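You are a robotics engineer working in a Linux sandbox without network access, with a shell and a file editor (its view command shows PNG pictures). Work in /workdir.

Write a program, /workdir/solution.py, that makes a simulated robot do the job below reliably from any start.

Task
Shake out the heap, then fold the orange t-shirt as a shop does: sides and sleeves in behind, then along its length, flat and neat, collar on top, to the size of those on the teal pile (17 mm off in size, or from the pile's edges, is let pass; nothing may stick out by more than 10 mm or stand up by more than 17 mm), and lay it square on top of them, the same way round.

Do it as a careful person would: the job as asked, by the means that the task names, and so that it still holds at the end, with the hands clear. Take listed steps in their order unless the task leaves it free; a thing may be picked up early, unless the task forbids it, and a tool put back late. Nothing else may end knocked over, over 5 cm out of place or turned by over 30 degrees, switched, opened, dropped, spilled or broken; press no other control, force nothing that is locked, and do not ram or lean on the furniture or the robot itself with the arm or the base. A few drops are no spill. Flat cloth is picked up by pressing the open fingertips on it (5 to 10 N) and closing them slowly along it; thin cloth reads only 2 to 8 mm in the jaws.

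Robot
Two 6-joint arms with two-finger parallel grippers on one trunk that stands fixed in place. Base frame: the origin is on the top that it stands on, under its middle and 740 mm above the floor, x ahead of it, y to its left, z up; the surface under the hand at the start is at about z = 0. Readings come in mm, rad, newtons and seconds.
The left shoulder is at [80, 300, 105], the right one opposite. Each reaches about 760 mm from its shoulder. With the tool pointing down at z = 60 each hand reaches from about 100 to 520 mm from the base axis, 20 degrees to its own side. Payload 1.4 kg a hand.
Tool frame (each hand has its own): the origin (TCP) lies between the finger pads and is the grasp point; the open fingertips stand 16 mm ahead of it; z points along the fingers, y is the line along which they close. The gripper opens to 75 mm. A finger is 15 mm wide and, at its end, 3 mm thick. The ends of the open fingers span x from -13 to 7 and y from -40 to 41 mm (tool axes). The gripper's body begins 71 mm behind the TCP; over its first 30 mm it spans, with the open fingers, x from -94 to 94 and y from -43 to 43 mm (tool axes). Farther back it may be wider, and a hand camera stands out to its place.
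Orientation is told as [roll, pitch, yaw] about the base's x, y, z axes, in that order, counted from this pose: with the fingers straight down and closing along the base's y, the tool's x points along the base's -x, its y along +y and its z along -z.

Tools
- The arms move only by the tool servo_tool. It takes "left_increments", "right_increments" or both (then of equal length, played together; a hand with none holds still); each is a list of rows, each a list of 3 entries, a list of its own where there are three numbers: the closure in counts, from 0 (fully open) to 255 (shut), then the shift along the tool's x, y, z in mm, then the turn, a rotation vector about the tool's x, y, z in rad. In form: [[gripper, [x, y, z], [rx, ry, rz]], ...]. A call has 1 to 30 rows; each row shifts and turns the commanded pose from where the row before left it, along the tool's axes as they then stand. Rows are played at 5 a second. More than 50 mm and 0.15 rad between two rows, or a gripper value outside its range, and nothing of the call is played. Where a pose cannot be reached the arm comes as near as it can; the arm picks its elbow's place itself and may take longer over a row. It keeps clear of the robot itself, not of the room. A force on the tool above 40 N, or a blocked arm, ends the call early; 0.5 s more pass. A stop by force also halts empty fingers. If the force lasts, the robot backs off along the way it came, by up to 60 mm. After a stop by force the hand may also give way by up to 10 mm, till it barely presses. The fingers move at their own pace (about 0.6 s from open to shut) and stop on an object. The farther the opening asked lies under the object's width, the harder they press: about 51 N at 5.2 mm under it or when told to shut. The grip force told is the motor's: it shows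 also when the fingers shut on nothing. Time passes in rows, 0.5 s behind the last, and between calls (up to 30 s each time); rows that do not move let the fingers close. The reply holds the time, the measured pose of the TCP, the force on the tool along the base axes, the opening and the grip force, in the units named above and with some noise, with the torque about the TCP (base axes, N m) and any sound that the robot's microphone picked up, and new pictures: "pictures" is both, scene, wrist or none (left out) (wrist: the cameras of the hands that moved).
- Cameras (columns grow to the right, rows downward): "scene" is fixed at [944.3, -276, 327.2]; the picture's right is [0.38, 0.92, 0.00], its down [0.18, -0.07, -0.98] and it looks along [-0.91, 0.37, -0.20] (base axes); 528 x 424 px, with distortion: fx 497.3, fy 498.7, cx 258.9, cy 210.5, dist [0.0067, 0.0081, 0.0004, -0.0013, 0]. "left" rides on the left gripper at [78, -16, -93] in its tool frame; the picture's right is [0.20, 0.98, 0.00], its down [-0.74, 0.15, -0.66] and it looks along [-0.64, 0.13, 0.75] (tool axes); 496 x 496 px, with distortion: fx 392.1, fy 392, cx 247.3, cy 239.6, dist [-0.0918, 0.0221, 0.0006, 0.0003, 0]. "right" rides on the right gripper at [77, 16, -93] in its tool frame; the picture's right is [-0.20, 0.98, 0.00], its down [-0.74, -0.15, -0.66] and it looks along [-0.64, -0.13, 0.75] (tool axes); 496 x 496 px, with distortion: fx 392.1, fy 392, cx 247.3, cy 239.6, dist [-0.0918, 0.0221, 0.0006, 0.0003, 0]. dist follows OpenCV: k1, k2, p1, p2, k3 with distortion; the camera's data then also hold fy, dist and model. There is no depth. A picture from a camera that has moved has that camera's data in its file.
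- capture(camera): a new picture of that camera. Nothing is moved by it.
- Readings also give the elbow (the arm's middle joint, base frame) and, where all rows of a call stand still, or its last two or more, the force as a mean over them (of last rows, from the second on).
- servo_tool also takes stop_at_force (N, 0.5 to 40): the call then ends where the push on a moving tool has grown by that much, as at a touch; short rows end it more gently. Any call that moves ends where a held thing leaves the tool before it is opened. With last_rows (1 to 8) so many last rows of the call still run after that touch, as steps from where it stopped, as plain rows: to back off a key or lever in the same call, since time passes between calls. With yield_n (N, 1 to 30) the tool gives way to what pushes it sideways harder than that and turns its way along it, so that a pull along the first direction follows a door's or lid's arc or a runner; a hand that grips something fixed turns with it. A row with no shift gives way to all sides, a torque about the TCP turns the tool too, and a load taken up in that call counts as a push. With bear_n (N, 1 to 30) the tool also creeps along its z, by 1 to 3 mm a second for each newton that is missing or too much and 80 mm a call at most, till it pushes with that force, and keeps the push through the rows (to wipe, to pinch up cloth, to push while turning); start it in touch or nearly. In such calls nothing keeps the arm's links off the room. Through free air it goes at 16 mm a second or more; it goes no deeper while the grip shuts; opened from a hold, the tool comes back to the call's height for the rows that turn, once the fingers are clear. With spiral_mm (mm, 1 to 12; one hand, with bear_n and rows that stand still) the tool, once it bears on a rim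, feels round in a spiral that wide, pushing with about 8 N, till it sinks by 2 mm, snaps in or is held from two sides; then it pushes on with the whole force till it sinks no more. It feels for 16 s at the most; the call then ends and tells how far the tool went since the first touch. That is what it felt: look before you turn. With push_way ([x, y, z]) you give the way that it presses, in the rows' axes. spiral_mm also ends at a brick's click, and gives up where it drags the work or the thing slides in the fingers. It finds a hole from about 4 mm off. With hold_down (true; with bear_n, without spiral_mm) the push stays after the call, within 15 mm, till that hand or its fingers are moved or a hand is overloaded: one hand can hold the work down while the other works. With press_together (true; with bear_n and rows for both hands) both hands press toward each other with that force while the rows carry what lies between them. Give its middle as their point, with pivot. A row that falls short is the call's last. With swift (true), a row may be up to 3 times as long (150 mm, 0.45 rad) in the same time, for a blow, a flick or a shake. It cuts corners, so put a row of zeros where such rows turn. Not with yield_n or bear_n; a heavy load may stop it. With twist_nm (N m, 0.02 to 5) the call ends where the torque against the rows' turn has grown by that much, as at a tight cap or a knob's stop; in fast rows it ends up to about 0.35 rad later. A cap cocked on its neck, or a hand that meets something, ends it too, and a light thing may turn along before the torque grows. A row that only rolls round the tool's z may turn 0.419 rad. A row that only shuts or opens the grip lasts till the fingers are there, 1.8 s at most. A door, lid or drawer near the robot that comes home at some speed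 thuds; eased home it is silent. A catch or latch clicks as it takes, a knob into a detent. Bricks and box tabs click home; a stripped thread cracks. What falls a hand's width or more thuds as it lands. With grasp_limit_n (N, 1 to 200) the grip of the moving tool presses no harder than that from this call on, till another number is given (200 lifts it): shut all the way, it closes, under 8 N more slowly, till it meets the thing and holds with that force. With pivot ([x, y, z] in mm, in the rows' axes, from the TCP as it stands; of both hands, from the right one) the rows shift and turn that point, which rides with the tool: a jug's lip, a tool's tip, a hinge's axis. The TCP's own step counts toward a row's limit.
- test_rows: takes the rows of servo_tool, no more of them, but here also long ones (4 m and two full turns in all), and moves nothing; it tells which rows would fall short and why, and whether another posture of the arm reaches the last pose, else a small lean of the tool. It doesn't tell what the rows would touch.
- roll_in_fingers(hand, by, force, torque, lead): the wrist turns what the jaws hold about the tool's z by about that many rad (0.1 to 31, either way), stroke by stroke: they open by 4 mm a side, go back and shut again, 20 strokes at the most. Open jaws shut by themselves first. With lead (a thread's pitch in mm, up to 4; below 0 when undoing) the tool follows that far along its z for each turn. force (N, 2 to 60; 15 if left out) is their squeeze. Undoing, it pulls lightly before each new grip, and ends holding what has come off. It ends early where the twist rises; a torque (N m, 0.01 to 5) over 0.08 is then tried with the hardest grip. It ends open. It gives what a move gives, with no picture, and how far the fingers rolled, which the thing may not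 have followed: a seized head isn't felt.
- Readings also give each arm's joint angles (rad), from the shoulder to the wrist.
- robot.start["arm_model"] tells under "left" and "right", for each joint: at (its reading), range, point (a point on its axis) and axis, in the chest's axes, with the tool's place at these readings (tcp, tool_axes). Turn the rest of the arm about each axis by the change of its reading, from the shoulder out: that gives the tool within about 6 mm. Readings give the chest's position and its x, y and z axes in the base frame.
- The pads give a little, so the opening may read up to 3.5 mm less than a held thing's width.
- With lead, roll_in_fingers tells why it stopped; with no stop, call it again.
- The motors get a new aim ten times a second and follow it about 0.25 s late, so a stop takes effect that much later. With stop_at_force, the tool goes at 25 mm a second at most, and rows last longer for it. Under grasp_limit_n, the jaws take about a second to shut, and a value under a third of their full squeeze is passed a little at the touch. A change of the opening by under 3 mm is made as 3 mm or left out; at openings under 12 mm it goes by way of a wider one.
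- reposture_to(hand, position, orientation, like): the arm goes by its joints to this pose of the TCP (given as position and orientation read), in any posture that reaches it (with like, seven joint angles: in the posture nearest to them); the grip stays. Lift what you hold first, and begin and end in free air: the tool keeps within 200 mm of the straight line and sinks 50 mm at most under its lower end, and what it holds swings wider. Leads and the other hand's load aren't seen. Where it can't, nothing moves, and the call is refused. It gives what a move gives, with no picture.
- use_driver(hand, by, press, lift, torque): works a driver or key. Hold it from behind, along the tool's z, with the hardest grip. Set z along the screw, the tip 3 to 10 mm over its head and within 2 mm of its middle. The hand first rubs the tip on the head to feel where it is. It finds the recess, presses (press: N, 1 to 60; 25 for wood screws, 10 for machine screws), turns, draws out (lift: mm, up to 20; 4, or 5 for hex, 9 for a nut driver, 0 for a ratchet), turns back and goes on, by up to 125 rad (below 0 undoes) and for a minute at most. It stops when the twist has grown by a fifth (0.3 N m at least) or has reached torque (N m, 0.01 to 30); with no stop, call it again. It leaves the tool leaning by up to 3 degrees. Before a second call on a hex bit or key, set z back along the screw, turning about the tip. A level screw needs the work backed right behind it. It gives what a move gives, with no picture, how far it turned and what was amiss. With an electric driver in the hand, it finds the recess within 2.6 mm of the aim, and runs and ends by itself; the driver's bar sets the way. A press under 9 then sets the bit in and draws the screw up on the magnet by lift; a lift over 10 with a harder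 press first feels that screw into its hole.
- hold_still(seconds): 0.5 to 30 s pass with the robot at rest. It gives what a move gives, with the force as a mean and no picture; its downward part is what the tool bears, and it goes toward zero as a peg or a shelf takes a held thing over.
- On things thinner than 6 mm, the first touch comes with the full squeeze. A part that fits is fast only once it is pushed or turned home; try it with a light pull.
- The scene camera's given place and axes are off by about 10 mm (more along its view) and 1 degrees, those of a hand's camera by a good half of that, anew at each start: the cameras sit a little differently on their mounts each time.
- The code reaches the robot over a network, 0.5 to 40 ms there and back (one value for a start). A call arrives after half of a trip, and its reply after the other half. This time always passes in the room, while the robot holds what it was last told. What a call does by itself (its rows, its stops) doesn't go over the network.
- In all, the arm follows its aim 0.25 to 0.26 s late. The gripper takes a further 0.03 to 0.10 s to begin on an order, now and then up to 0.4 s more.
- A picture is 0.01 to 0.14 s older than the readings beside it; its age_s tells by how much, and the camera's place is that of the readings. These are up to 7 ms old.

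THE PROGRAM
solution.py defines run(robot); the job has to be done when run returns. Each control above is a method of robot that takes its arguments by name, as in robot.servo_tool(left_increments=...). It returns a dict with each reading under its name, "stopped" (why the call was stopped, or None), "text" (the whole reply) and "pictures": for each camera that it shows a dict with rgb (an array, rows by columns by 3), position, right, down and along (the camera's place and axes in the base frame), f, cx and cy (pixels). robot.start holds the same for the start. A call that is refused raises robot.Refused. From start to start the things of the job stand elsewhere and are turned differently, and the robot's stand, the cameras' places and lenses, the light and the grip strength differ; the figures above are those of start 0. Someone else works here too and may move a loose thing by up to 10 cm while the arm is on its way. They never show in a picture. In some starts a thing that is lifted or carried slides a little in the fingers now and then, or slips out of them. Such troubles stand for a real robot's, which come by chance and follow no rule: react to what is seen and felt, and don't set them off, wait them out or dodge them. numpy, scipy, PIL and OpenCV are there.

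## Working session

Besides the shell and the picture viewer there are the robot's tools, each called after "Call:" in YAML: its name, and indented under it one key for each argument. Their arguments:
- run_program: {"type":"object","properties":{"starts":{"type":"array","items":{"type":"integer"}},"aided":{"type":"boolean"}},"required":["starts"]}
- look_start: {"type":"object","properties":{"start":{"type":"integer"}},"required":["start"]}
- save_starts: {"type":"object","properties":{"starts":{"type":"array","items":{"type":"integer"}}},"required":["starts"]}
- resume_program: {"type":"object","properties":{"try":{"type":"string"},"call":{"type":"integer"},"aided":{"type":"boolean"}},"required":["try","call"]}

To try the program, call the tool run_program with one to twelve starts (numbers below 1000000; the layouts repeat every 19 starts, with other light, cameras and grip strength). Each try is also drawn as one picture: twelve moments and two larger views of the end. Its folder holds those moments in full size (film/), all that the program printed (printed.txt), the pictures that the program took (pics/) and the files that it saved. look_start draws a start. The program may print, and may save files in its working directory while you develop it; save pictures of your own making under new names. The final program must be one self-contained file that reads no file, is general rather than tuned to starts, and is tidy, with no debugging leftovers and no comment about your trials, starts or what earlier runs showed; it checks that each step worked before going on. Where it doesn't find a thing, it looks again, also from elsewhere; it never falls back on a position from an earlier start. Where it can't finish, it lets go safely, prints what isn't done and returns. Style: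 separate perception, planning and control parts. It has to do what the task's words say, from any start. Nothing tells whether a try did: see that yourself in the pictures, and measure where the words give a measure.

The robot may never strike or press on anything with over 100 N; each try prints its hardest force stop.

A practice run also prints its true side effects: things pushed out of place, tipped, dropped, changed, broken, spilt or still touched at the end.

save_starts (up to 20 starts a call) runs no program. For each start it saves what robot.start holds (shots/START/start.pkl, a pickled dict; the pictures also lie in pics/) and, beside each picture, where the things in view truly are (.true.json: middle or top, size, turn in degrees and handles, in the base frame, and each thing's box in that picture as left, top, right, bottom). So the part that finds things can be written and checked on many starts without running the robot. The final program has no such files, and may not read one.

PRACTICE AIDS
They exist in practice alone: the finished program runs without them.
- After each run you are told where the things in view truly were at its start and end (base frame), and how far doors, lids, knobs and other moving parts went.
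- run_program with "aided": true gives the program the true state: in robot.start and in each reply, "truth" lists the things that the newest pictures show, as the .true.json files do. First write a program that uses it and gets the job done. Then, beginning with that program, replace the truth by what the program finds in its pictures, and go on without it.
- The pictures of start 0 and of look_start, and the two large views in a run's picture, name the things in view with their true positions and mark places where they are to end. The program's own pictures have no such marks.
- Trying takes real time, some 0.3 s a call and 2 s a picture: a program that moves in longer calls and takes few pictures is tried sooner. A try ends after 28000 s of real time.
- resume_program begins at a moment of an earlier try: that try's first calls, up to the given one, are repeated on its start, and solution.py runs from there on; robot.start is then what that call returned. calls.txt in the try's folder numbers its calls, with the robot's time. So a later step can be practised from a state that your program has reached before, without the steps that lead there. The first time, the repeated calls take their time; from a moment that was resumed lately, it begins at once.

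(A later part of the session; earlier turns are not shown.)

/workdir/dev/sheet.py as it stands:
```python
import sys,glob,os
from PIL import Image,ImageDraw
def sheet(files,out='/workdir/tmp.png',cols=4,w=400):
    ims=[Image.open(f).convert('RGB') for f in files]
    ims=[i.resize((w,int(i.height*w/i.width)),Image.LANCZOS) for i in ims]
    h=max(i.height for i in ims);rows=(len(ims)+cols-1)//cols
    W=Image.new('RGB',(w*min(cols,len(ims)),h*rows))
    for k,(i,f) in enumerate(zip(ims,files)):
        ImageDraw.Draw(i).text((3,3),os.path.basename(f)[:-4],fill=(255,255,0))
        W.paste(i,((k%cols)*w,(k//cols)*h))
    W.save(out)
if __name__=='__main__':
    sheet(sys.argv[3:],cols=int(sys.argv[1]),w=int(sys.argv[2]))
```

View /workdir/tmp.png

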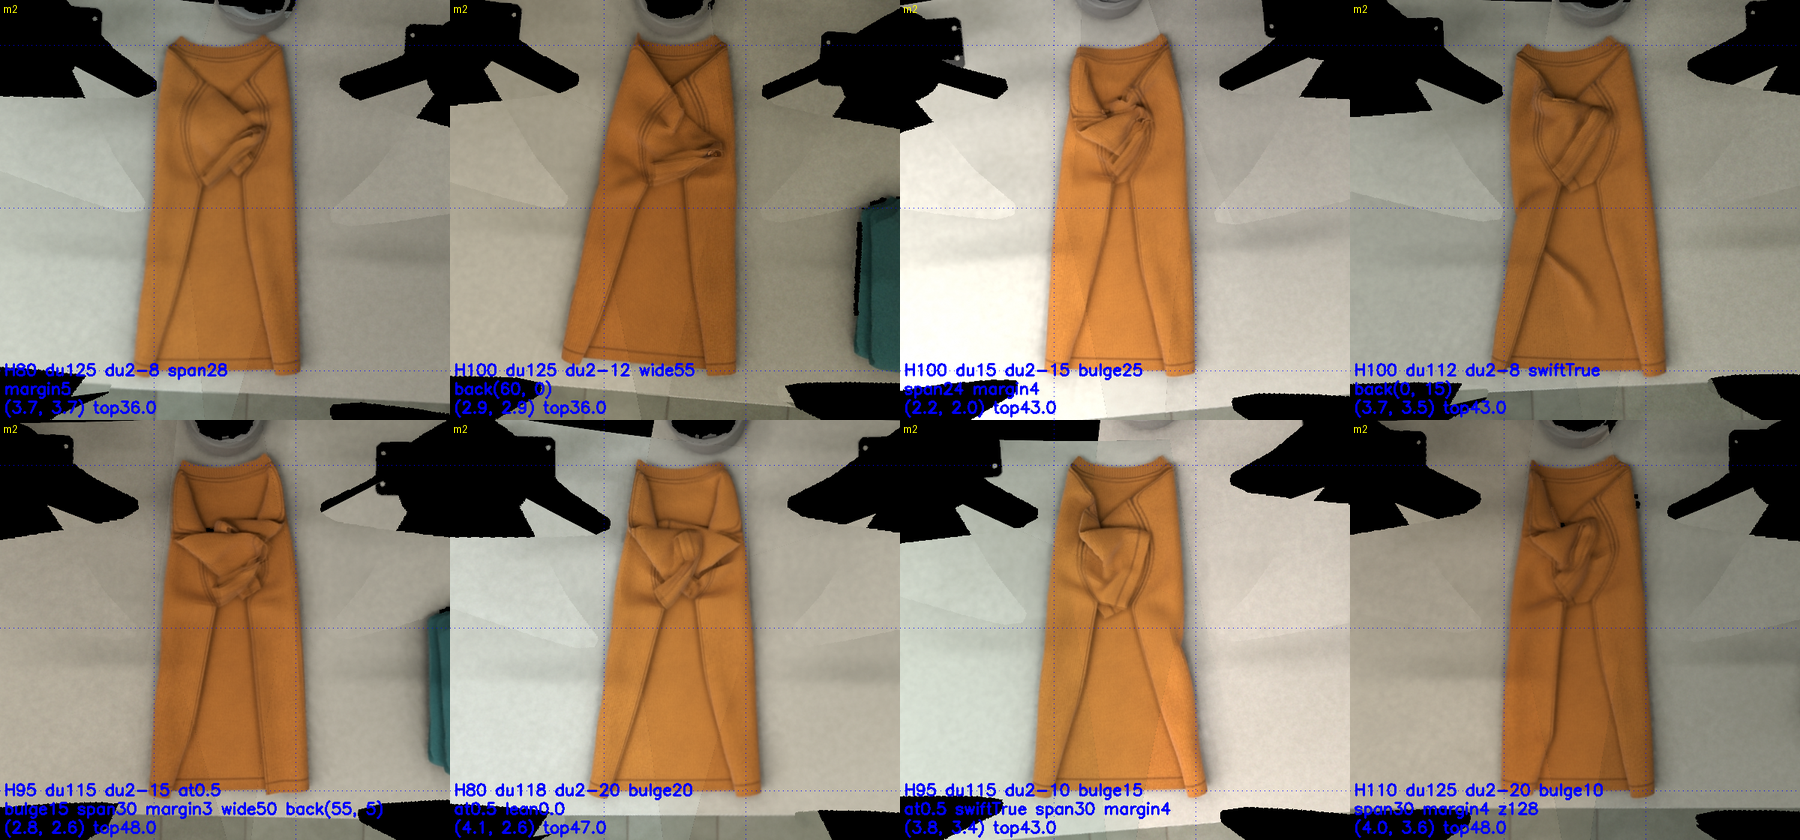

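```bash
cd /workdir; python3 dev/sheet.py 4 450 runs/019_start{2,5,12,21,24,4,13,17}/m1.png; for s in 2 12 13 21; do grep -h -E "^m1 (pinched|over|drawn|left)" runs/019_start$s/log.txt | cut -c1-125; done
```

```text
m1 pinched own [[431, 171, 2], [434, -162, 2], [88, -250, 2], [78, 232, 10]] neck [1. 1.] top 15.0 open 1.0 {}
m1 over own [[432, 96, 6], [434, -159, 2], [88, -250, 2], [84, -27, 27]] neck [1. 1.] top 33.0 open 0.81 {}
m1 drawn own [[424, 86, 7], [433, -159, 2], [89, -251, 2], [70, -30, 19]] neck [-1.  0.] top 25.0 open 0.79 {}
m1 left own [[424, 86, 7], [433, -159, 2], [89, -251, 2], [75, -34, 16]] neck [-2.  0.] top 26.0 open 0.79 {}
m1 pinched own [[435, 169, 2], [433, -164, 2], [86, -247, 2], [80, 230, 12]] neck [2. 6.] top 19.0 open 1.0 {}
m1 over own [[433, 86, 7], [433, -164, 2], [86, -247, 2], [81, -24, 30]] neck [2. 6.] top 38.0 open 0.78 {}
m1 drawn own [[429, 77, 7], [433, -164, 2], [87, -247, 2], [77, -31, 20]] neck [2. 6.] top 36.0 open 0.77 {}
m1 left own [[430, 77, 7], [433, -164, 2], [87, -247, 2], [101, -71, 10]] neck [2. 6.] top 38.0 open 0.77 {}
m1 pinched own [[435, 168, 2], [435, -166, 2], [88, -250, 2], [81, 230, 9]] neck [3. 4.] top 12.0 open 1.0 {}
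m1 over own [[432, 118, 10], [435, -160, 2], [88, -250, 2], [98, -35, 28]] neck [3. 4.] top 35.0 open 0.81 {}
m1 drawn own [[427, 105, 6], [435, -160, 2], [88, -250, 2], [83, -38, 22]] neck [3. 4.] top 32.0 open 0.78 {}
m1 left own [[428, 105, 6], [435, -160, 2], [88, -250, 2], [114, -72, 11]] neck [3. 4.] top 30.0 open 0.79 {}
m1 pinched own [[436, 166, 2], [433, -166, 2], [86, -248, 2], [90, 241, 5]] neck [2. 5.] top 17.0 open 1.0 {}
m1 over own [[437, 101, 6], [433, -165, 2], [86, -248, 2], [108, -33, 25]] neck [3. 6.] top 37.0 open 0.81 {}
m1 drawn own [[426, 86, 7], [431, -164, 2], [86, -249, 1], [97, -43, 23]] neck [0. 4.] top 32.0 open 0.78 {}
m1 left own [[426, 86, 7], [431, -164, 2], [86, -249, 1], [106, -59, 12]] neck [0. 4.] top 27.0 open 0.79 {}
```

View /workdir/tmp.png

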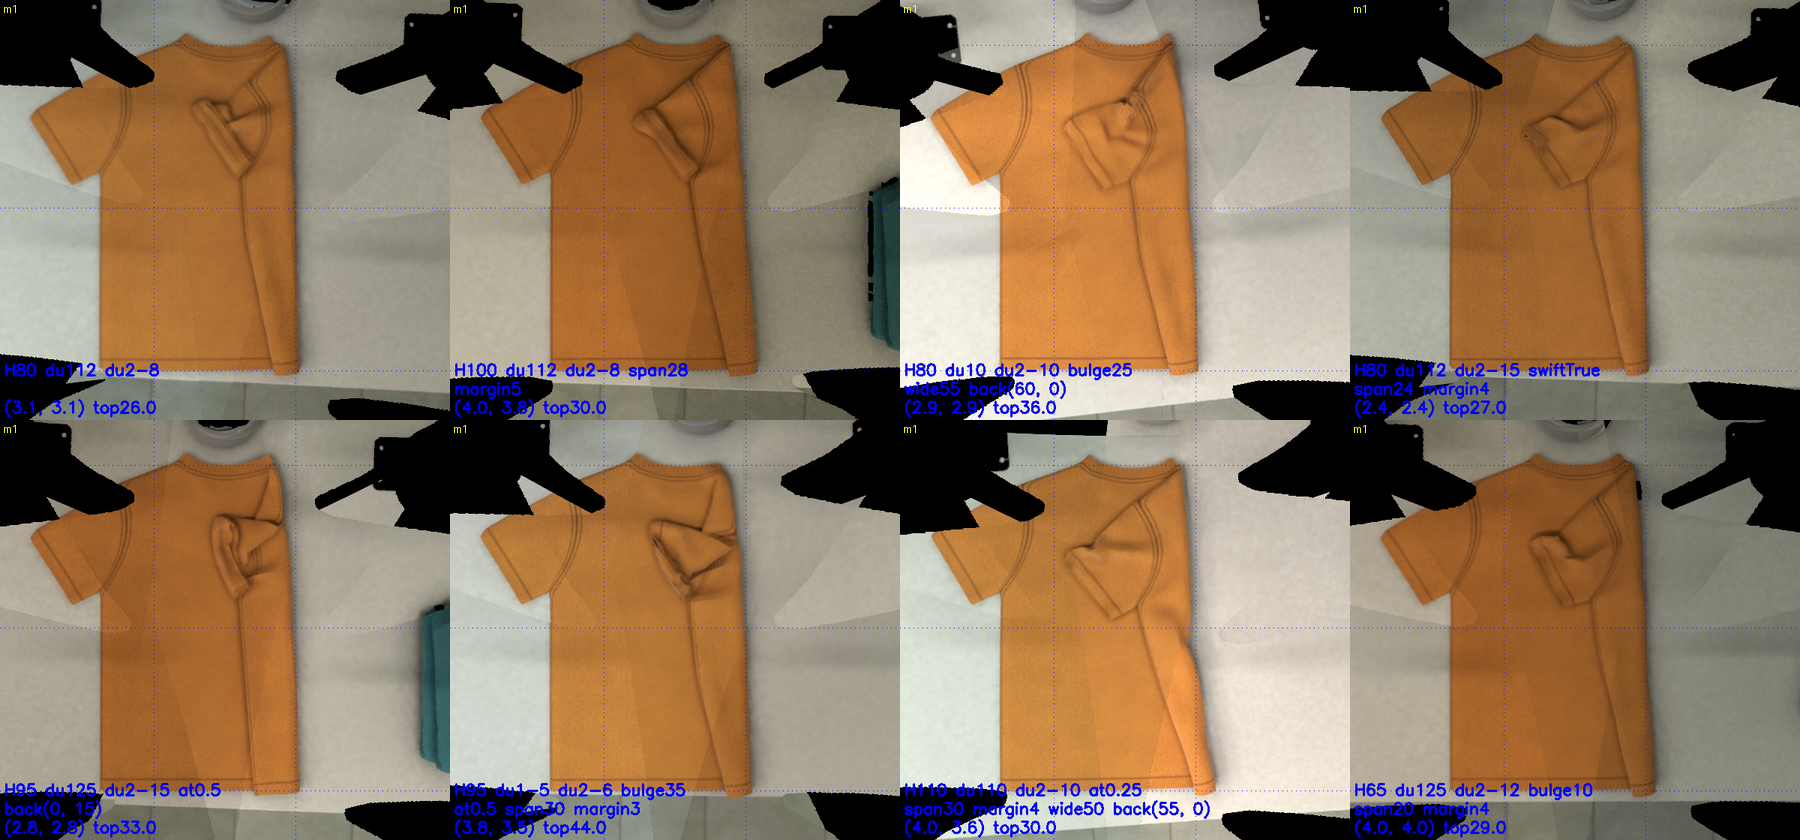

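```bash
cd /workdir && ls && ls src dev runs | head -100 && wc -l src/*.py dev/prim*.py && cat src/a_head.py
```

```text
__pycache__
all_scene.png
cache
dev
pics
runs
shots
solution.py
src
start0
tmp.png
tmp1.png
dev:
cal.py
cal2.py
cal3.py
cal4.py
crop.py
e1.py
e10.py
e11.py
e12.py
e13.py
e14.py
e2.py
e3.py
e4.py
e5.py
e6.py
e7.py
e8.py
e8r.py
g1.py
g2.py
g3.py
g4.py
kin.py
layouts.py
lib0.py
load.py
mk.sh
p1.py
p2.py
prim.py
prim2.py
prim3.py
prim4.py
prim5.py
sheet.py
tips.py
views.py

runs:
002_start1
004_start5
005_start0
005_start10
005_start16
005_start5
006_start1
006_start12
006_start14
006_start16
006_start2
006_start3
006_start5
006_start6
007_start1
007_start12
007_start2
007_start6
008_start1
009_start2
009_start5
010_start1
010_start14
010_start2
010_start6
011_start1
011_start12
011_start14
011_start2
011_start21
011_start24
011_start5
011_start6
012_start12
012_start13
012_start17
012_start2
012_start21
012_start24
012_start4
012_start5
013_start12
013_start13
013_start17
013_start2
013_start21
013_start24
013_start4
013_start5
014_start2
015_start13
016_start13
017_start13
018_start13
019_start12
019_start13
019_start17
019_start2
019_start21
  155 src/a_head.py
  193 src/b2_plan.py
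  288 src/b_percept.py
  161 src/c_control.py
   40 src/d_survey.py
   63 src/x_dev.py
   63 dev/prim.py
   76 dev/prim2.py
   58 dev/prim3.py
   28 dev/prim4.py
   19 dev/prim5.py
 1144 total
"""Fold the orange t-shirt as a shop does and lay it on the teal pile."""
import itertools
from dataclasses import dataclass

import cv2
import numpy as np
from scipy.spatial.transform import Rotation

HANDS = ("left", "right")
UP = np.array([0.0, 0.0, 1.0])
TOOL_DOWN = np.diag([-1.0, 1.0, -1.0])
TIP = np.array([0.0, 0.0, 16.0])        # the point between the fingertips, tool axes
FULL_OPEN = 75.0


class Trouble(Exception):
    """A step that could not be done."""


# ---------------------------------------------------------------- geometry

def cross(a, b):
    return np.stack([a[..., 1] * b[..., 2] - a[..., 2] * b[..., 1],
                     a[..., 2] * b[..., 0] - a[..., 0] * b[..., 2],
                     a[..., 0] * b[..., 1] - a[..., 1] * b[..., 0]], -1)


def turn(vector):
    """Rotation matrix of a rotation vector."""
    return cv2.Rodrigues(np.asarray(vector, float))[0]


def turn_between(first, second):
    """Rotation vector, in the outer frame, that takes one orientation to another."""
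    return Rotation.from_matrix(second @ first.T).as_rotvec()


def unit(vector):
    return np.asarray(vector, float) / np.linalg.norm(vector)


def heading(angle):
    return np.array([np.cos(angle), np.sin(angle)])


def bearing(vector):
    return float(np.arctan2(vector[1], vector[0]))


def wrap(angle):
    return (angle + np.pi) % (2 * np.pi) - np.pi


def lifted(point, z):
    return np.array([point[0], point[1], z], float)


@dataclass
class Frame:
    """A frame on the table. For a shirt, u runs from the collar to the hem and v across."""
    origin: np.ndarray
    angle: float

    @property
    def axes(self):
        return np.array([heading(self.angle), heading(self.angle + np.pi / 2)])

    def world(self, uv):
        return np.asarray(uv, float) @ self.axes + self.origin

    def local(self, xy):
        return (np.asarray(xy, float)[..., :2] - self.origin) @ self.axes.T


def nearest_edge(points, polygon):
    """For each point: distance outside the nearest edge's line, its normal, and the plain distance."""
    along = np.roll(polygon, -1, 0) - polygon
    offset = points[:, None] - polygon
    share = np.clip((offset * along).sum(2) / (along * along).sum(1), 0, 1)
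    offset = offset - share[..., None] * along
    distance = np.linalg.norm(offset, axis=2)
    row, edge = np.arange(len(points)), distance.argmin(1)
    normal = np.c_[along[edge, 1], -along[edge, 0]]
    normal /= np.linalg.norm(normal, axis=1)[:, None]
    return (offset[row, edge] * normal).sum(1), normal, distance[row, edge]


class Arm:
    """Kinematics of one arm, as its motors read it and as it truly stands.

    The errors are: joint offsets (6), the camera's shift and turn on its mount (6),
    the foot's shift (3) and tilt (2), and the gains of the first four joints (4).
    """
    JOINTS = [0, 1, 3, 4, 5, 6]
    SPREAD = np.r_[0.015, 0.015, 0.02, 0.05, 0.04, 0.06, 4, 4, 7, [0.012] * 3, [25] * 3, [0.005] * 2, [0.005] * 4]
    FLEX = np.array([0, 0.0010, 0.0025, 0.0035, 0.005, 0.007])     # rad for each N m of weight
    MASSES = np.array([1.2, 1.0, 1.3])
    STIFFNESS = np.array([80.0, 80, 80, 10, 10, 10])               # N m for each rad

    def __init__(self, model, chest):
        self.home = np.array(model["at"])[self.JOINTS]
        self.limits = np.array(model["range"])[self.JOINTS]
        self.limits[1, 0] = -0.7            # the elbow stays off what is behind the robot
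        self.points = np.array(model["point"])[self.JOINTS] + chest
        self.axes = np.array([unit(model["axis"][j]) for j in self.JOINTS])
        self.tcp = np.array(model["tcp"]) + chest
        self.tool = Rotation.from_matrix(np.array(model["tool_axes"]).T).as_matrix()
        self.foot = self.points[0, :2]
        self.errors = np.zeros(len(self.SPREAD))

    def chain(self, q):
        """TCP, tool axes, joint points and joint axes by the motors' readings."""
        rotation, shift, points, axes = np.eye(3), np.zeros(3), [], []
        for point, axis, angle in zip(self.points, self.axes, q - self.home):
            points.append(rotation @ point + shift)
            axes.append(rotation @ axis)
            rotation = rotation @ turn(axis * angle)
            shift = points[-1] - rotation @ point
        return rotation @ self.tcp + shift, rotation @ self.tool, np.array(points), np.array(axes)

    def posture(self, q, chain=None):
        """All that the errors' effect depends on at these readings."""
        tcp, _, points, axes = chain or self.chain(q)
        centres = np.array([points[1] + points[2], points[2] + points[3], points[4] + tcp]) / 2
        borne = np.arange(6)[:, None] <= np.array([1, 2, 5])
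        lever = (cross(centres - points[:, None], -0.0098 * UP) * axes[:, None]).sum(2)
        return q, points, axes, (lever * borne) @ self.MASSES

    def correction(self, posture, errors=None):
        """Rotation and shift that take the hand from where it is read to where it is."""
        errors = self.errors if errors is None else errors
        q, points, axes, torque = posture
        slip = errors[:6] + self.FLEX * torque + np.r_[errors[17:21], 0, 0] * (q - self.home)
        rotation = turn([errors[15], errors[16], 0])
        shift = points[0] - rotation @ points[0] + errors[12:15]
        for point, axis, angle in zip(points, axes, slip):
            fixed = rotation @ point + shift
            rotation = rotation @ turn(axis * angle)
            shift = fixed - rotation @ point
        return rotation, shift

    def true_pose(self, q):
        """Where the fingertips are, and the tool's axes."""
        tcp, tool, _, _ = chain = self.chain(q)
        rotation, shift = self.correction(self.posture(q, chain))
        return rotation @ (tcp + tool @ TIP) + shift, rotation @ tool

    def pressing(self, q, newtons):
        """Readings to ask for so that the soft joints, held at q, push the fingertips down with this force."""
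        tcp, tool, points, axes = self.chain(q)
        return q + cross(axes, tcp + tool @ TIP - points) @ (-newtons * UP) / 1000 / self.STIFFNESS

    def seed(self, tip, roll):
        """Readings from which the solver finds the usual posture for this place."""
        return np.array([bearing(tip[:2] - self.foot) * self.axes[0, 2], 0.3, 1.7, 0.9, 1.57, np.clip(roll, -3, 3)])
```

```bash
cd /workdir && cat src/b_percept.py
```

```text
# ---------------------------------------------------------------- perception

# Half of the garment's pattern in its own frame, from the hem's corner to the back of the neck.
PATTERN = np.array([[434.5, 166.5], [168, 166.5], [186, 204], [97, 261], [84, 252],
                    [33, 162], [-5, 67.5], [-16.5, 54.5], [-5.5, 33]])
OUTLINE = np.vstack([PATTERN, [[0, 0]], PATTERN[::-1] * [1, -1]])
CLOTH_Z = 3.0
SEEN_TIPS = np.array([[3.5, -40.5, 18.0], [3.5, 40.5, 18.0]])    # the open tips' corners, tool axes
HIDDEN, TABLE, ORANGE, TEAL = range(4)


def grown(mask, pixels):
    return cv2.dilate(mask.astype(np.uint8), np.ones((2 * pixels + 1,) * 2, np.uint8)) > 0


def cleaned(mask, pixels):
    return cv2.morphologyEx(mask.astype(np.uint8), cv2.MORPH_OPEN, np.ones((pixels, pixels), np.uint8)) > 0


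def classify(rgb):
    """Label each pixel by its colour; the robot's dark parts hide what lies behind them."""
    image = cv2.GaussianBlur(rgb.astype(np.float32), (0, 0), 0.8)
    red, green, blue = np.moveaxis(image, 2, 0)
    total = image.sum(2) + 15
    orange = cleaned(((red - blue) / total > 0.24) & (red > 55), 3)
    teal = cleaned((np.minimum(green, blue + 6) - red) / total > 0.12, 3)
    dark = cleaned((image.max(2) < 75) & ~orange & ~teal, 5)
    labels = np.full(red.shape, TABLE, np.uint8)
    labels[dark] = HIDDEN
    labels[teal] = TEAL
    labels[orange] = ORANGE
    return labels


class View:
    """One picture, and the way between its pixels and the room."""

    def __init__(self, picture, arm=None, q=None):
        self.rgb, self.arm = picture["rgb"], arm
        self.lens = np.array([[picture["f"], 0, picture["cx"]], [0, picture["fy"], picture["cy"]], [0, 0, 1]])
        self.distortion = np.array(picture["dist"], float)
        axes = np.c_[picture["right"], picture["down"], picture["along"]]
        self.given = np.array(picture["position"], float), Rotation.from_matrix(axes).as_matrix()
        self.posture = arm.posture(q) if arm else None
        self.labels = classify(self.rgb)

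    def on_mount(self, errors):
        place, axes = self.given
        return place + axes @ errors[6:9], axes @ turn(errors[9:12])

    def camera(self, errors=None):
        """The camera's place and axes, with the arm's errors taken out."""
        if self.arm is None:
            return self.given
        errors = self.arm.errors if errors is None else errors
        rotation, shift = self.arm.correction(self.posture, errors)
        place, axes = self.on_mount(errors)
        return rotation @ place + shift, rotation @ axes

    def rays(self, pixels):
        flat = cv2.undistortPoints(np.float64(pixels).reshape(-1, 1, 2), self.lens, self.distortion)
        return np.c_[flat.reshape(-1, 2), np.ones(len(pixels))]

    def ground(self, pixels, z):
        place, axes = self.camera()
        rays = self.rays(pixels) @ axes.T
        return place[:2] + rays[:, :2] * (z - place[2]) / np.minimum(rays[:, 2:], -0.02)

    def pixels(self, points):
        """Where points of the room show; those out of the lens's field fall far outside."""
        place, axes = self.camera()
        local = (points - place) @ axes
        flat = local[..., :2] / np.maximum(local[..., 2:], 1.0)
        square = np.minimum((flat * flat).sum(-1, keepdims=True), 1.5)
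        flat = flat * (1 + self.distortion[0] * square + self.distortion[1] * square * square)
        flat[local[..., 2] < 1] = -9
        return np.float32(np.clip(flat, -9, 9) * self.lens[[0, 1], [0, 1]] + self.lens[:2, 2])

    def sample(self, image, points, smooth=False):
        return cv2.remap(image, self.pixels(points), None, cv2.INTER_LINEAR if smooth else cv2.INTER_NEAREST)

    def hide_links(self, joints, radius=60.0):
        """Blank what a chain of links may cover, but for cloth that plainly shows there."""
        place, axes = self.camera()
        points = np.vstack([np.linspace(a, b, 12) for a, b in zip(joints, joints[1:])])
        cover = np.zeros_like(self.labels)
        for pixel, depth in zip(self.pixels(points), (points - place) @ axes[:, 2]):
            if depth > 40:
                cv2.circle(cover, (int(pixel[0]), int(pixel[1])), int(self.lens[0, 0] * radius / depth), 1, -1)
        self.labels[(cover > 0) & (self.labels == TABLE)] = HIDDEN

    def outline(self, label, step=4, beside=(TABLE,)):
        """Pixels on the edge of a thing, where only the given things lie beside it."""
        unsure = grown(~np.isin(self.labels, (label, *beside)), 6)
        unsure[:3] = unsure[-3:] = unsure[:, :3] = unsure[:, -3:] = True
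        contours, _ = cv2.findContours(np.uint8(self.labels == label), cv2.RETR_EXTERNAL, cv2.CHAIN_APPROX_NONE)
        pixels = np.vstack([np.zeros((0, 2), int)] + [c[::step, 0] for c in contours if cv2.contourArea(c) > 600])
        return pixels[~unsure[pixels[:, 1], pixels[:, 0]]]


def find_fingers(views):
    """The open gripper's mask in a hand's pictures: it is dark in all of them. Also its two tips."""
    bright = np.percentile([cv2.GaussianBlur(v.rgb, (0, 0), 1).max(2) for v in views], 85, axis=0)
    count, parts, stats, _ = cv2.connectedComponentsWithStats(np.uint8(bright < 0.6 * np.median(bright[:130])))
    low = stats[:, cv2.CC_STAT_TOP] + stats[:, cv2.CC_STAT_HEIGHT] > 0.85 * len(bright)
    mask = np.isin(parts, [k for k in range(1, count) if low[k] and stats[k, cv2.CC_STAT_AREA] > 3000])
    tips = []
    for first, last in ((60, 250), (280, 440)):
        rows, columns = np.nonzero(mask[:, first:last])
        if len(rows) == 0:
            return mask, None
        tips.append([first + columns[rows <= rows.min() + 3].mean(), rows.min()])
    return mask, np.array(tips)


class TopView:
    """The table seen from above, put together from several views for a plane at height z."""

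    def __init__(self, views, frame, u_range, v_range, z, cell=2.0):
        self.frame, self.cell = frame, cell
        self.u, self.v = np.arange(*u_range, cell), np.arange(*v_range, cell)
        self.uv = np.stack(np.meshgrid(self.u, self.v, indexing="ij"), -1)
        points = np.dstack([frame.world(self.uv), np.full(self.uv.shape[:2], z)])
        votes = np.zeros((4, *self.uv.shape[:2]))
        colour = np.zeros(points.shape)
        for view in views:
            labels = view.sample(view.labels, points)
            ray = points - view.camera()[0]
            weight = (labels != HIDDEN) * (ray[..., 2] ** 2 / (ray * ray).sum(2)) ** 8
            colour += weight[..., None] * view.sample(view.rgb, points, smooth=True)
            for label in (TABLE, ORANGE, TEAL):
                votes[label] += weight * (labels == label)
        self.labels = votes.argmax(0)
        self.rgb = np.uint8(colour / np.maximum(votes.sum(0), 1e-30)[..., None])

    def blob(self, label):
        """Mask of the largest patch of a thing, its holes filled."""
        contours, _ = cv2.findContours(np.uint8(cleaned(self.labels == label, 3)),
                                       cv2.RETR_EXTERNAL, cv2.CHAIN_APPROX_NONE)
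        mask = np.zeros(self.labels.shape, np.uint8)
        if contours:
            cv2.drawContours(mask, [max(contours, key=cv2.contourArea)], -1, 1, -1)
        return mask > 0


def whole_table(views, z):
    return TopView(views, Frame(np.zeros(2), 0.0), (-50, 900), (-850, 850), z, cell=5.0)


def match_pattern(top):
    """The frame in which the flat shirt's pattern best covers the orange, and the share that agrees."""
    blob = top.blob(ORANGE)
    if blob.sum() * top.cell ** 2 < 20000:
        return None, 0.0
    score = np.float32(blob) - np.float32((top.labels != HIDDEN) & ~blob)
    half = int(330 / top.cell)
    score = np.pad(score, half)
    middle, best = np.array([210.0, 0.0]), (-np.inf, None)
    for angle in np.radians(np.arange(-180, 180, 4)):
        shape = np.zeros((2 * half + 1,) * 2, np.float32)
        corners = Frame(np.zeros(2), angle).world(OUTLINE - middle) / top.cell + half
        cv2.fillPoly(shape, [np.int32(np.round(corners[:, ::-1]))], 1.0)
        _, value, _, (column, row) = cv2.minMaxLoc(cv2.matchTemplate(score, shape, cv2.TM_CCORR))
        if value > best[0]:
            centre = top.frame.world(top.uv[row, column])
            best = value, Frame(centre - middle[0] * heading(angle), angle)
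    return best[1], best[0] / blob.sum()


def slopes(function, values, indices=None):
    """Jacobian by small steps."""
    base = function(values)
    result = np.zeros((len(base), len(values)))
    for k in range(len(values)) if indices is None else indices:
        result[:, k] = (function(values + 1e-5 * (np.arange(len(values)) == k)) - base) / 1e-5
    return base, result


def calibrate(arms, views, tips, shirt):
    """Fit both arms' errors and the shirt's frame so that all views show the flat shirt's pattern.

    The fingertips in the pictures tie each camera to its hand, and the hands are true at their
    start pose. Returns the shirt's frame and the median misfit in mm.
    """
    size = len(Arm.SPREAD)
    spread = np.r_[Arm.SPREAD, Arm.SPREAD, 100, 100, 1]
    state = np.r_[arms["left"].errors, arms["right"].errors, shirt.origin, shirt.angle]
    span = {hand: slice(k * size, (k + 1) * size) for k, hand in enumerate(HANDS)}
    edges = [(hand, view, view.outline(ORANGE)) for hand in HANDS for view in views if view.arm is arms[hand]]
    edges = [(hand, view, view.rays(pixels)) for hand, view, pixels in edges if len(pixels) > 10]
    misfit = [np.array([np.inf])]
    for round_ in range(14 if edges else 0):
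        normal, gradient = np.diag(spread ** -2.0), np.r_[state[:-3], 0, 0, 0] / spread ** 2
        shirt, misfit = Frame(state[-3:-1], state[-1]), []

        def add(hand, residual, by_errors, weight=1.0, by_shirt=0.0):
            jacobian = np.zeros((len(residual), len(state)))
            jacobian[:, span[hand]], jacobian[:, -3:] = by_errors, by_shirt
            normal[:] += (jacobian.T * weight) @ jacobian
            gradient[:] += jacobian.T @ (weight * residual)

        for hand, view, rays in edges:
            place, axes = view.camera(state[span[hand]])

            def twist(errors):
                moved, turned = view.camera(errors)
                return np.r_[(turned @ axes.T)[[2, 0, 1], [1, 2, 0]], moved]

            rays = rays @ axes.T
            depth = (CLOTH_Z - place[2]) / np.minimum(rays[:, 2], -0.05)
            reach = rays * depth[:, None]
            uv = shirt.local(reach + place)
            residual, outward, distance = nearest_edge(uv, OUTLINE)
            across = outward @ shirt.axes
            pull = np.c_[across, -(across * rays[:, :2]).sum(1) / np.minimum(rays[:, 2], -0.05)]
            noise = np.hypot(0.7, depth / view.lens[0, 0] * np.linalg.norm(pull, axis=1))
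            weight = min(1, 25 / len(rays)) / (noise ** 2 + (distance / max(1.5, 20 * 0.6 ** round_)) ** 2)
            add(hand, residual, np.c_[cross(reach, pull), pull] @ slopes(twist, state[span[hand]])[1], weight,
                np.c_[-across, outward[:, 0] * uv[:, 1] - outward[:, 1] * uv[:, 0]])
            misfit.append(distance)
        for hand, arm in arms.items():
            view = next(v for v in views if v.arm is arm)
            tcp, tool, _, _ = arm.chain(view.posture[0])

            def tip_misfit(errors):
                place, axes = view.on_mount(errors)
                local = (SEEN_TIPS @ tool.T + tcp - place) @ axes
                return (local / local[:, 2:] - view.rays(tips[hand]))[:, :2].ravel() * view.lens[0, 0] / 2

            def start_misfit(errors):
                rotation, shift = arm.correction(arm.posture(arm.home), errors)
                return (rotation @ arm.tcp + shift - arm.tcp) / 2

            add(hand, *slopes(start_misfit, state[span[hand]]))
            if tips[hand] is not None:
                add(hand, *slopes(tip_misfit, state[span[hand]], range(6, 12)))
        state = state - np.linalg.solve(normal, gradient)
    for hand in HANDS:
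        arms[hand].errors = state[span[hand]]
    return Frame(state[-3:-1], state[-1]), float(np.median(np.concatenate(misfit)))



def find_part(views, frame, anchor, radius, search, swing, z=CLOTH_Z, cell=2.0):
    """The frame in which the pattern round the anchor fits what shows near there, and the share that agrees."""
    around = Frame(frame.world(anchor), frame.angle)
    half, wide = int(radius / cell), int(search / cell)
    span = (-(half + wide) * cell, (half + wide + 0.5) * cell)
    top = TopView(views, around, span, span, z, cell)
    seen = np.float32(top.labels == ORANGE) - np.float32(np.isin(top.labels, (TABLE, TEAL)))
    offsets = top.uv[wide:-wide, wide:-wide]
    away = np.linalg.norm(top.uv[half:-half, half:-half], axis=2) / search
    best = -np.inf, frame, 0.0
    for angle in np.linspace(-swing, swing, 2 * int(swing / 0.04) + 1):
        corners = Frame(np.zeros(2), angle).world(OUTLINE - anchor) / cell + half
        inside = np.zeros(offsets.shape[:2], np.uint8)
        cv2.fillPoly(inside, [np.int32(np.round(corners[:, ::-1] * 16))], 1, shift=4)
        depth = cell * (cv2.distanceTransform(inside, cv2.DIST_L2, 3) + cv2.distanceTransform(1 - inside, cv2.DIST_L2, 3))
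        shape = np.float32((2.0 * inside - 1) * np.exp(-depth / 12) * (np.linalg.norm(offsets, axis=2) < radius))
        agree = cv2.matchTemplate(seen, shape, cv2.TM_CCORR)
        known = cv2.matchTemplate(np.abs(seen), np.abs(shape), cv2.TM_CCORR)
        score = (agree / np.abs(shape).sum() - 4 * (known - agree) / np.abs(shape).sum()
                 - 0.04 * away ** 2 - 0.02 * (angle / swing) ** 2)
        row, column = np.unravel_index(score.argmax(), score.shape)
        if score[row, column] > best[0]:
            turned = Frame(np.zeros(2), frame.angle + angle)
            place = around.world(top.uv[row + half, column + half]) - turned.world(anchor)
            best = score[row, column], Frame(place, turned.angle), agree[row, column] / np.abs(shape).sum()
    return best[1:]


def edge_points(views, z, label=ORANGE):
    """Where a thing's outline lies in the room, if it is at height z."""
    outlines = [(view, view.outline(label, 3)) for view in views]
    return np.vstack([np.zeros((0, 2))] + [view.ground(pixels, z) for view, pixels in outlines if len(pixels)])


def refit(views, frame, keep):
    """Follow the shirt by that part of its pattern for whose points keep holds."""
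    points = edge_points(views, CLOTH_Z)
    for scale in (20, 12, 8, 5, 3, 2, 2):
        uv = frame.local(points)
        residual, outward, distance = nearest_edge(uv, OUTLINE)
        weight = keep(uv) / (1 + (distance / scale) ** 2) ** 2
        slope = np.c_[outward, outward[:, 1] * uv[:, 0] - outward[:, 0] * uv[:, 1]]
        step = np.linalg.solve((slope.T * weight) @ slope + np.diag([1, 1, 1e4]), slope.T @ (weight * residual))
        frame = Frame(frame.world(step[:2]), frame.angle + step[2])
    return frame
```

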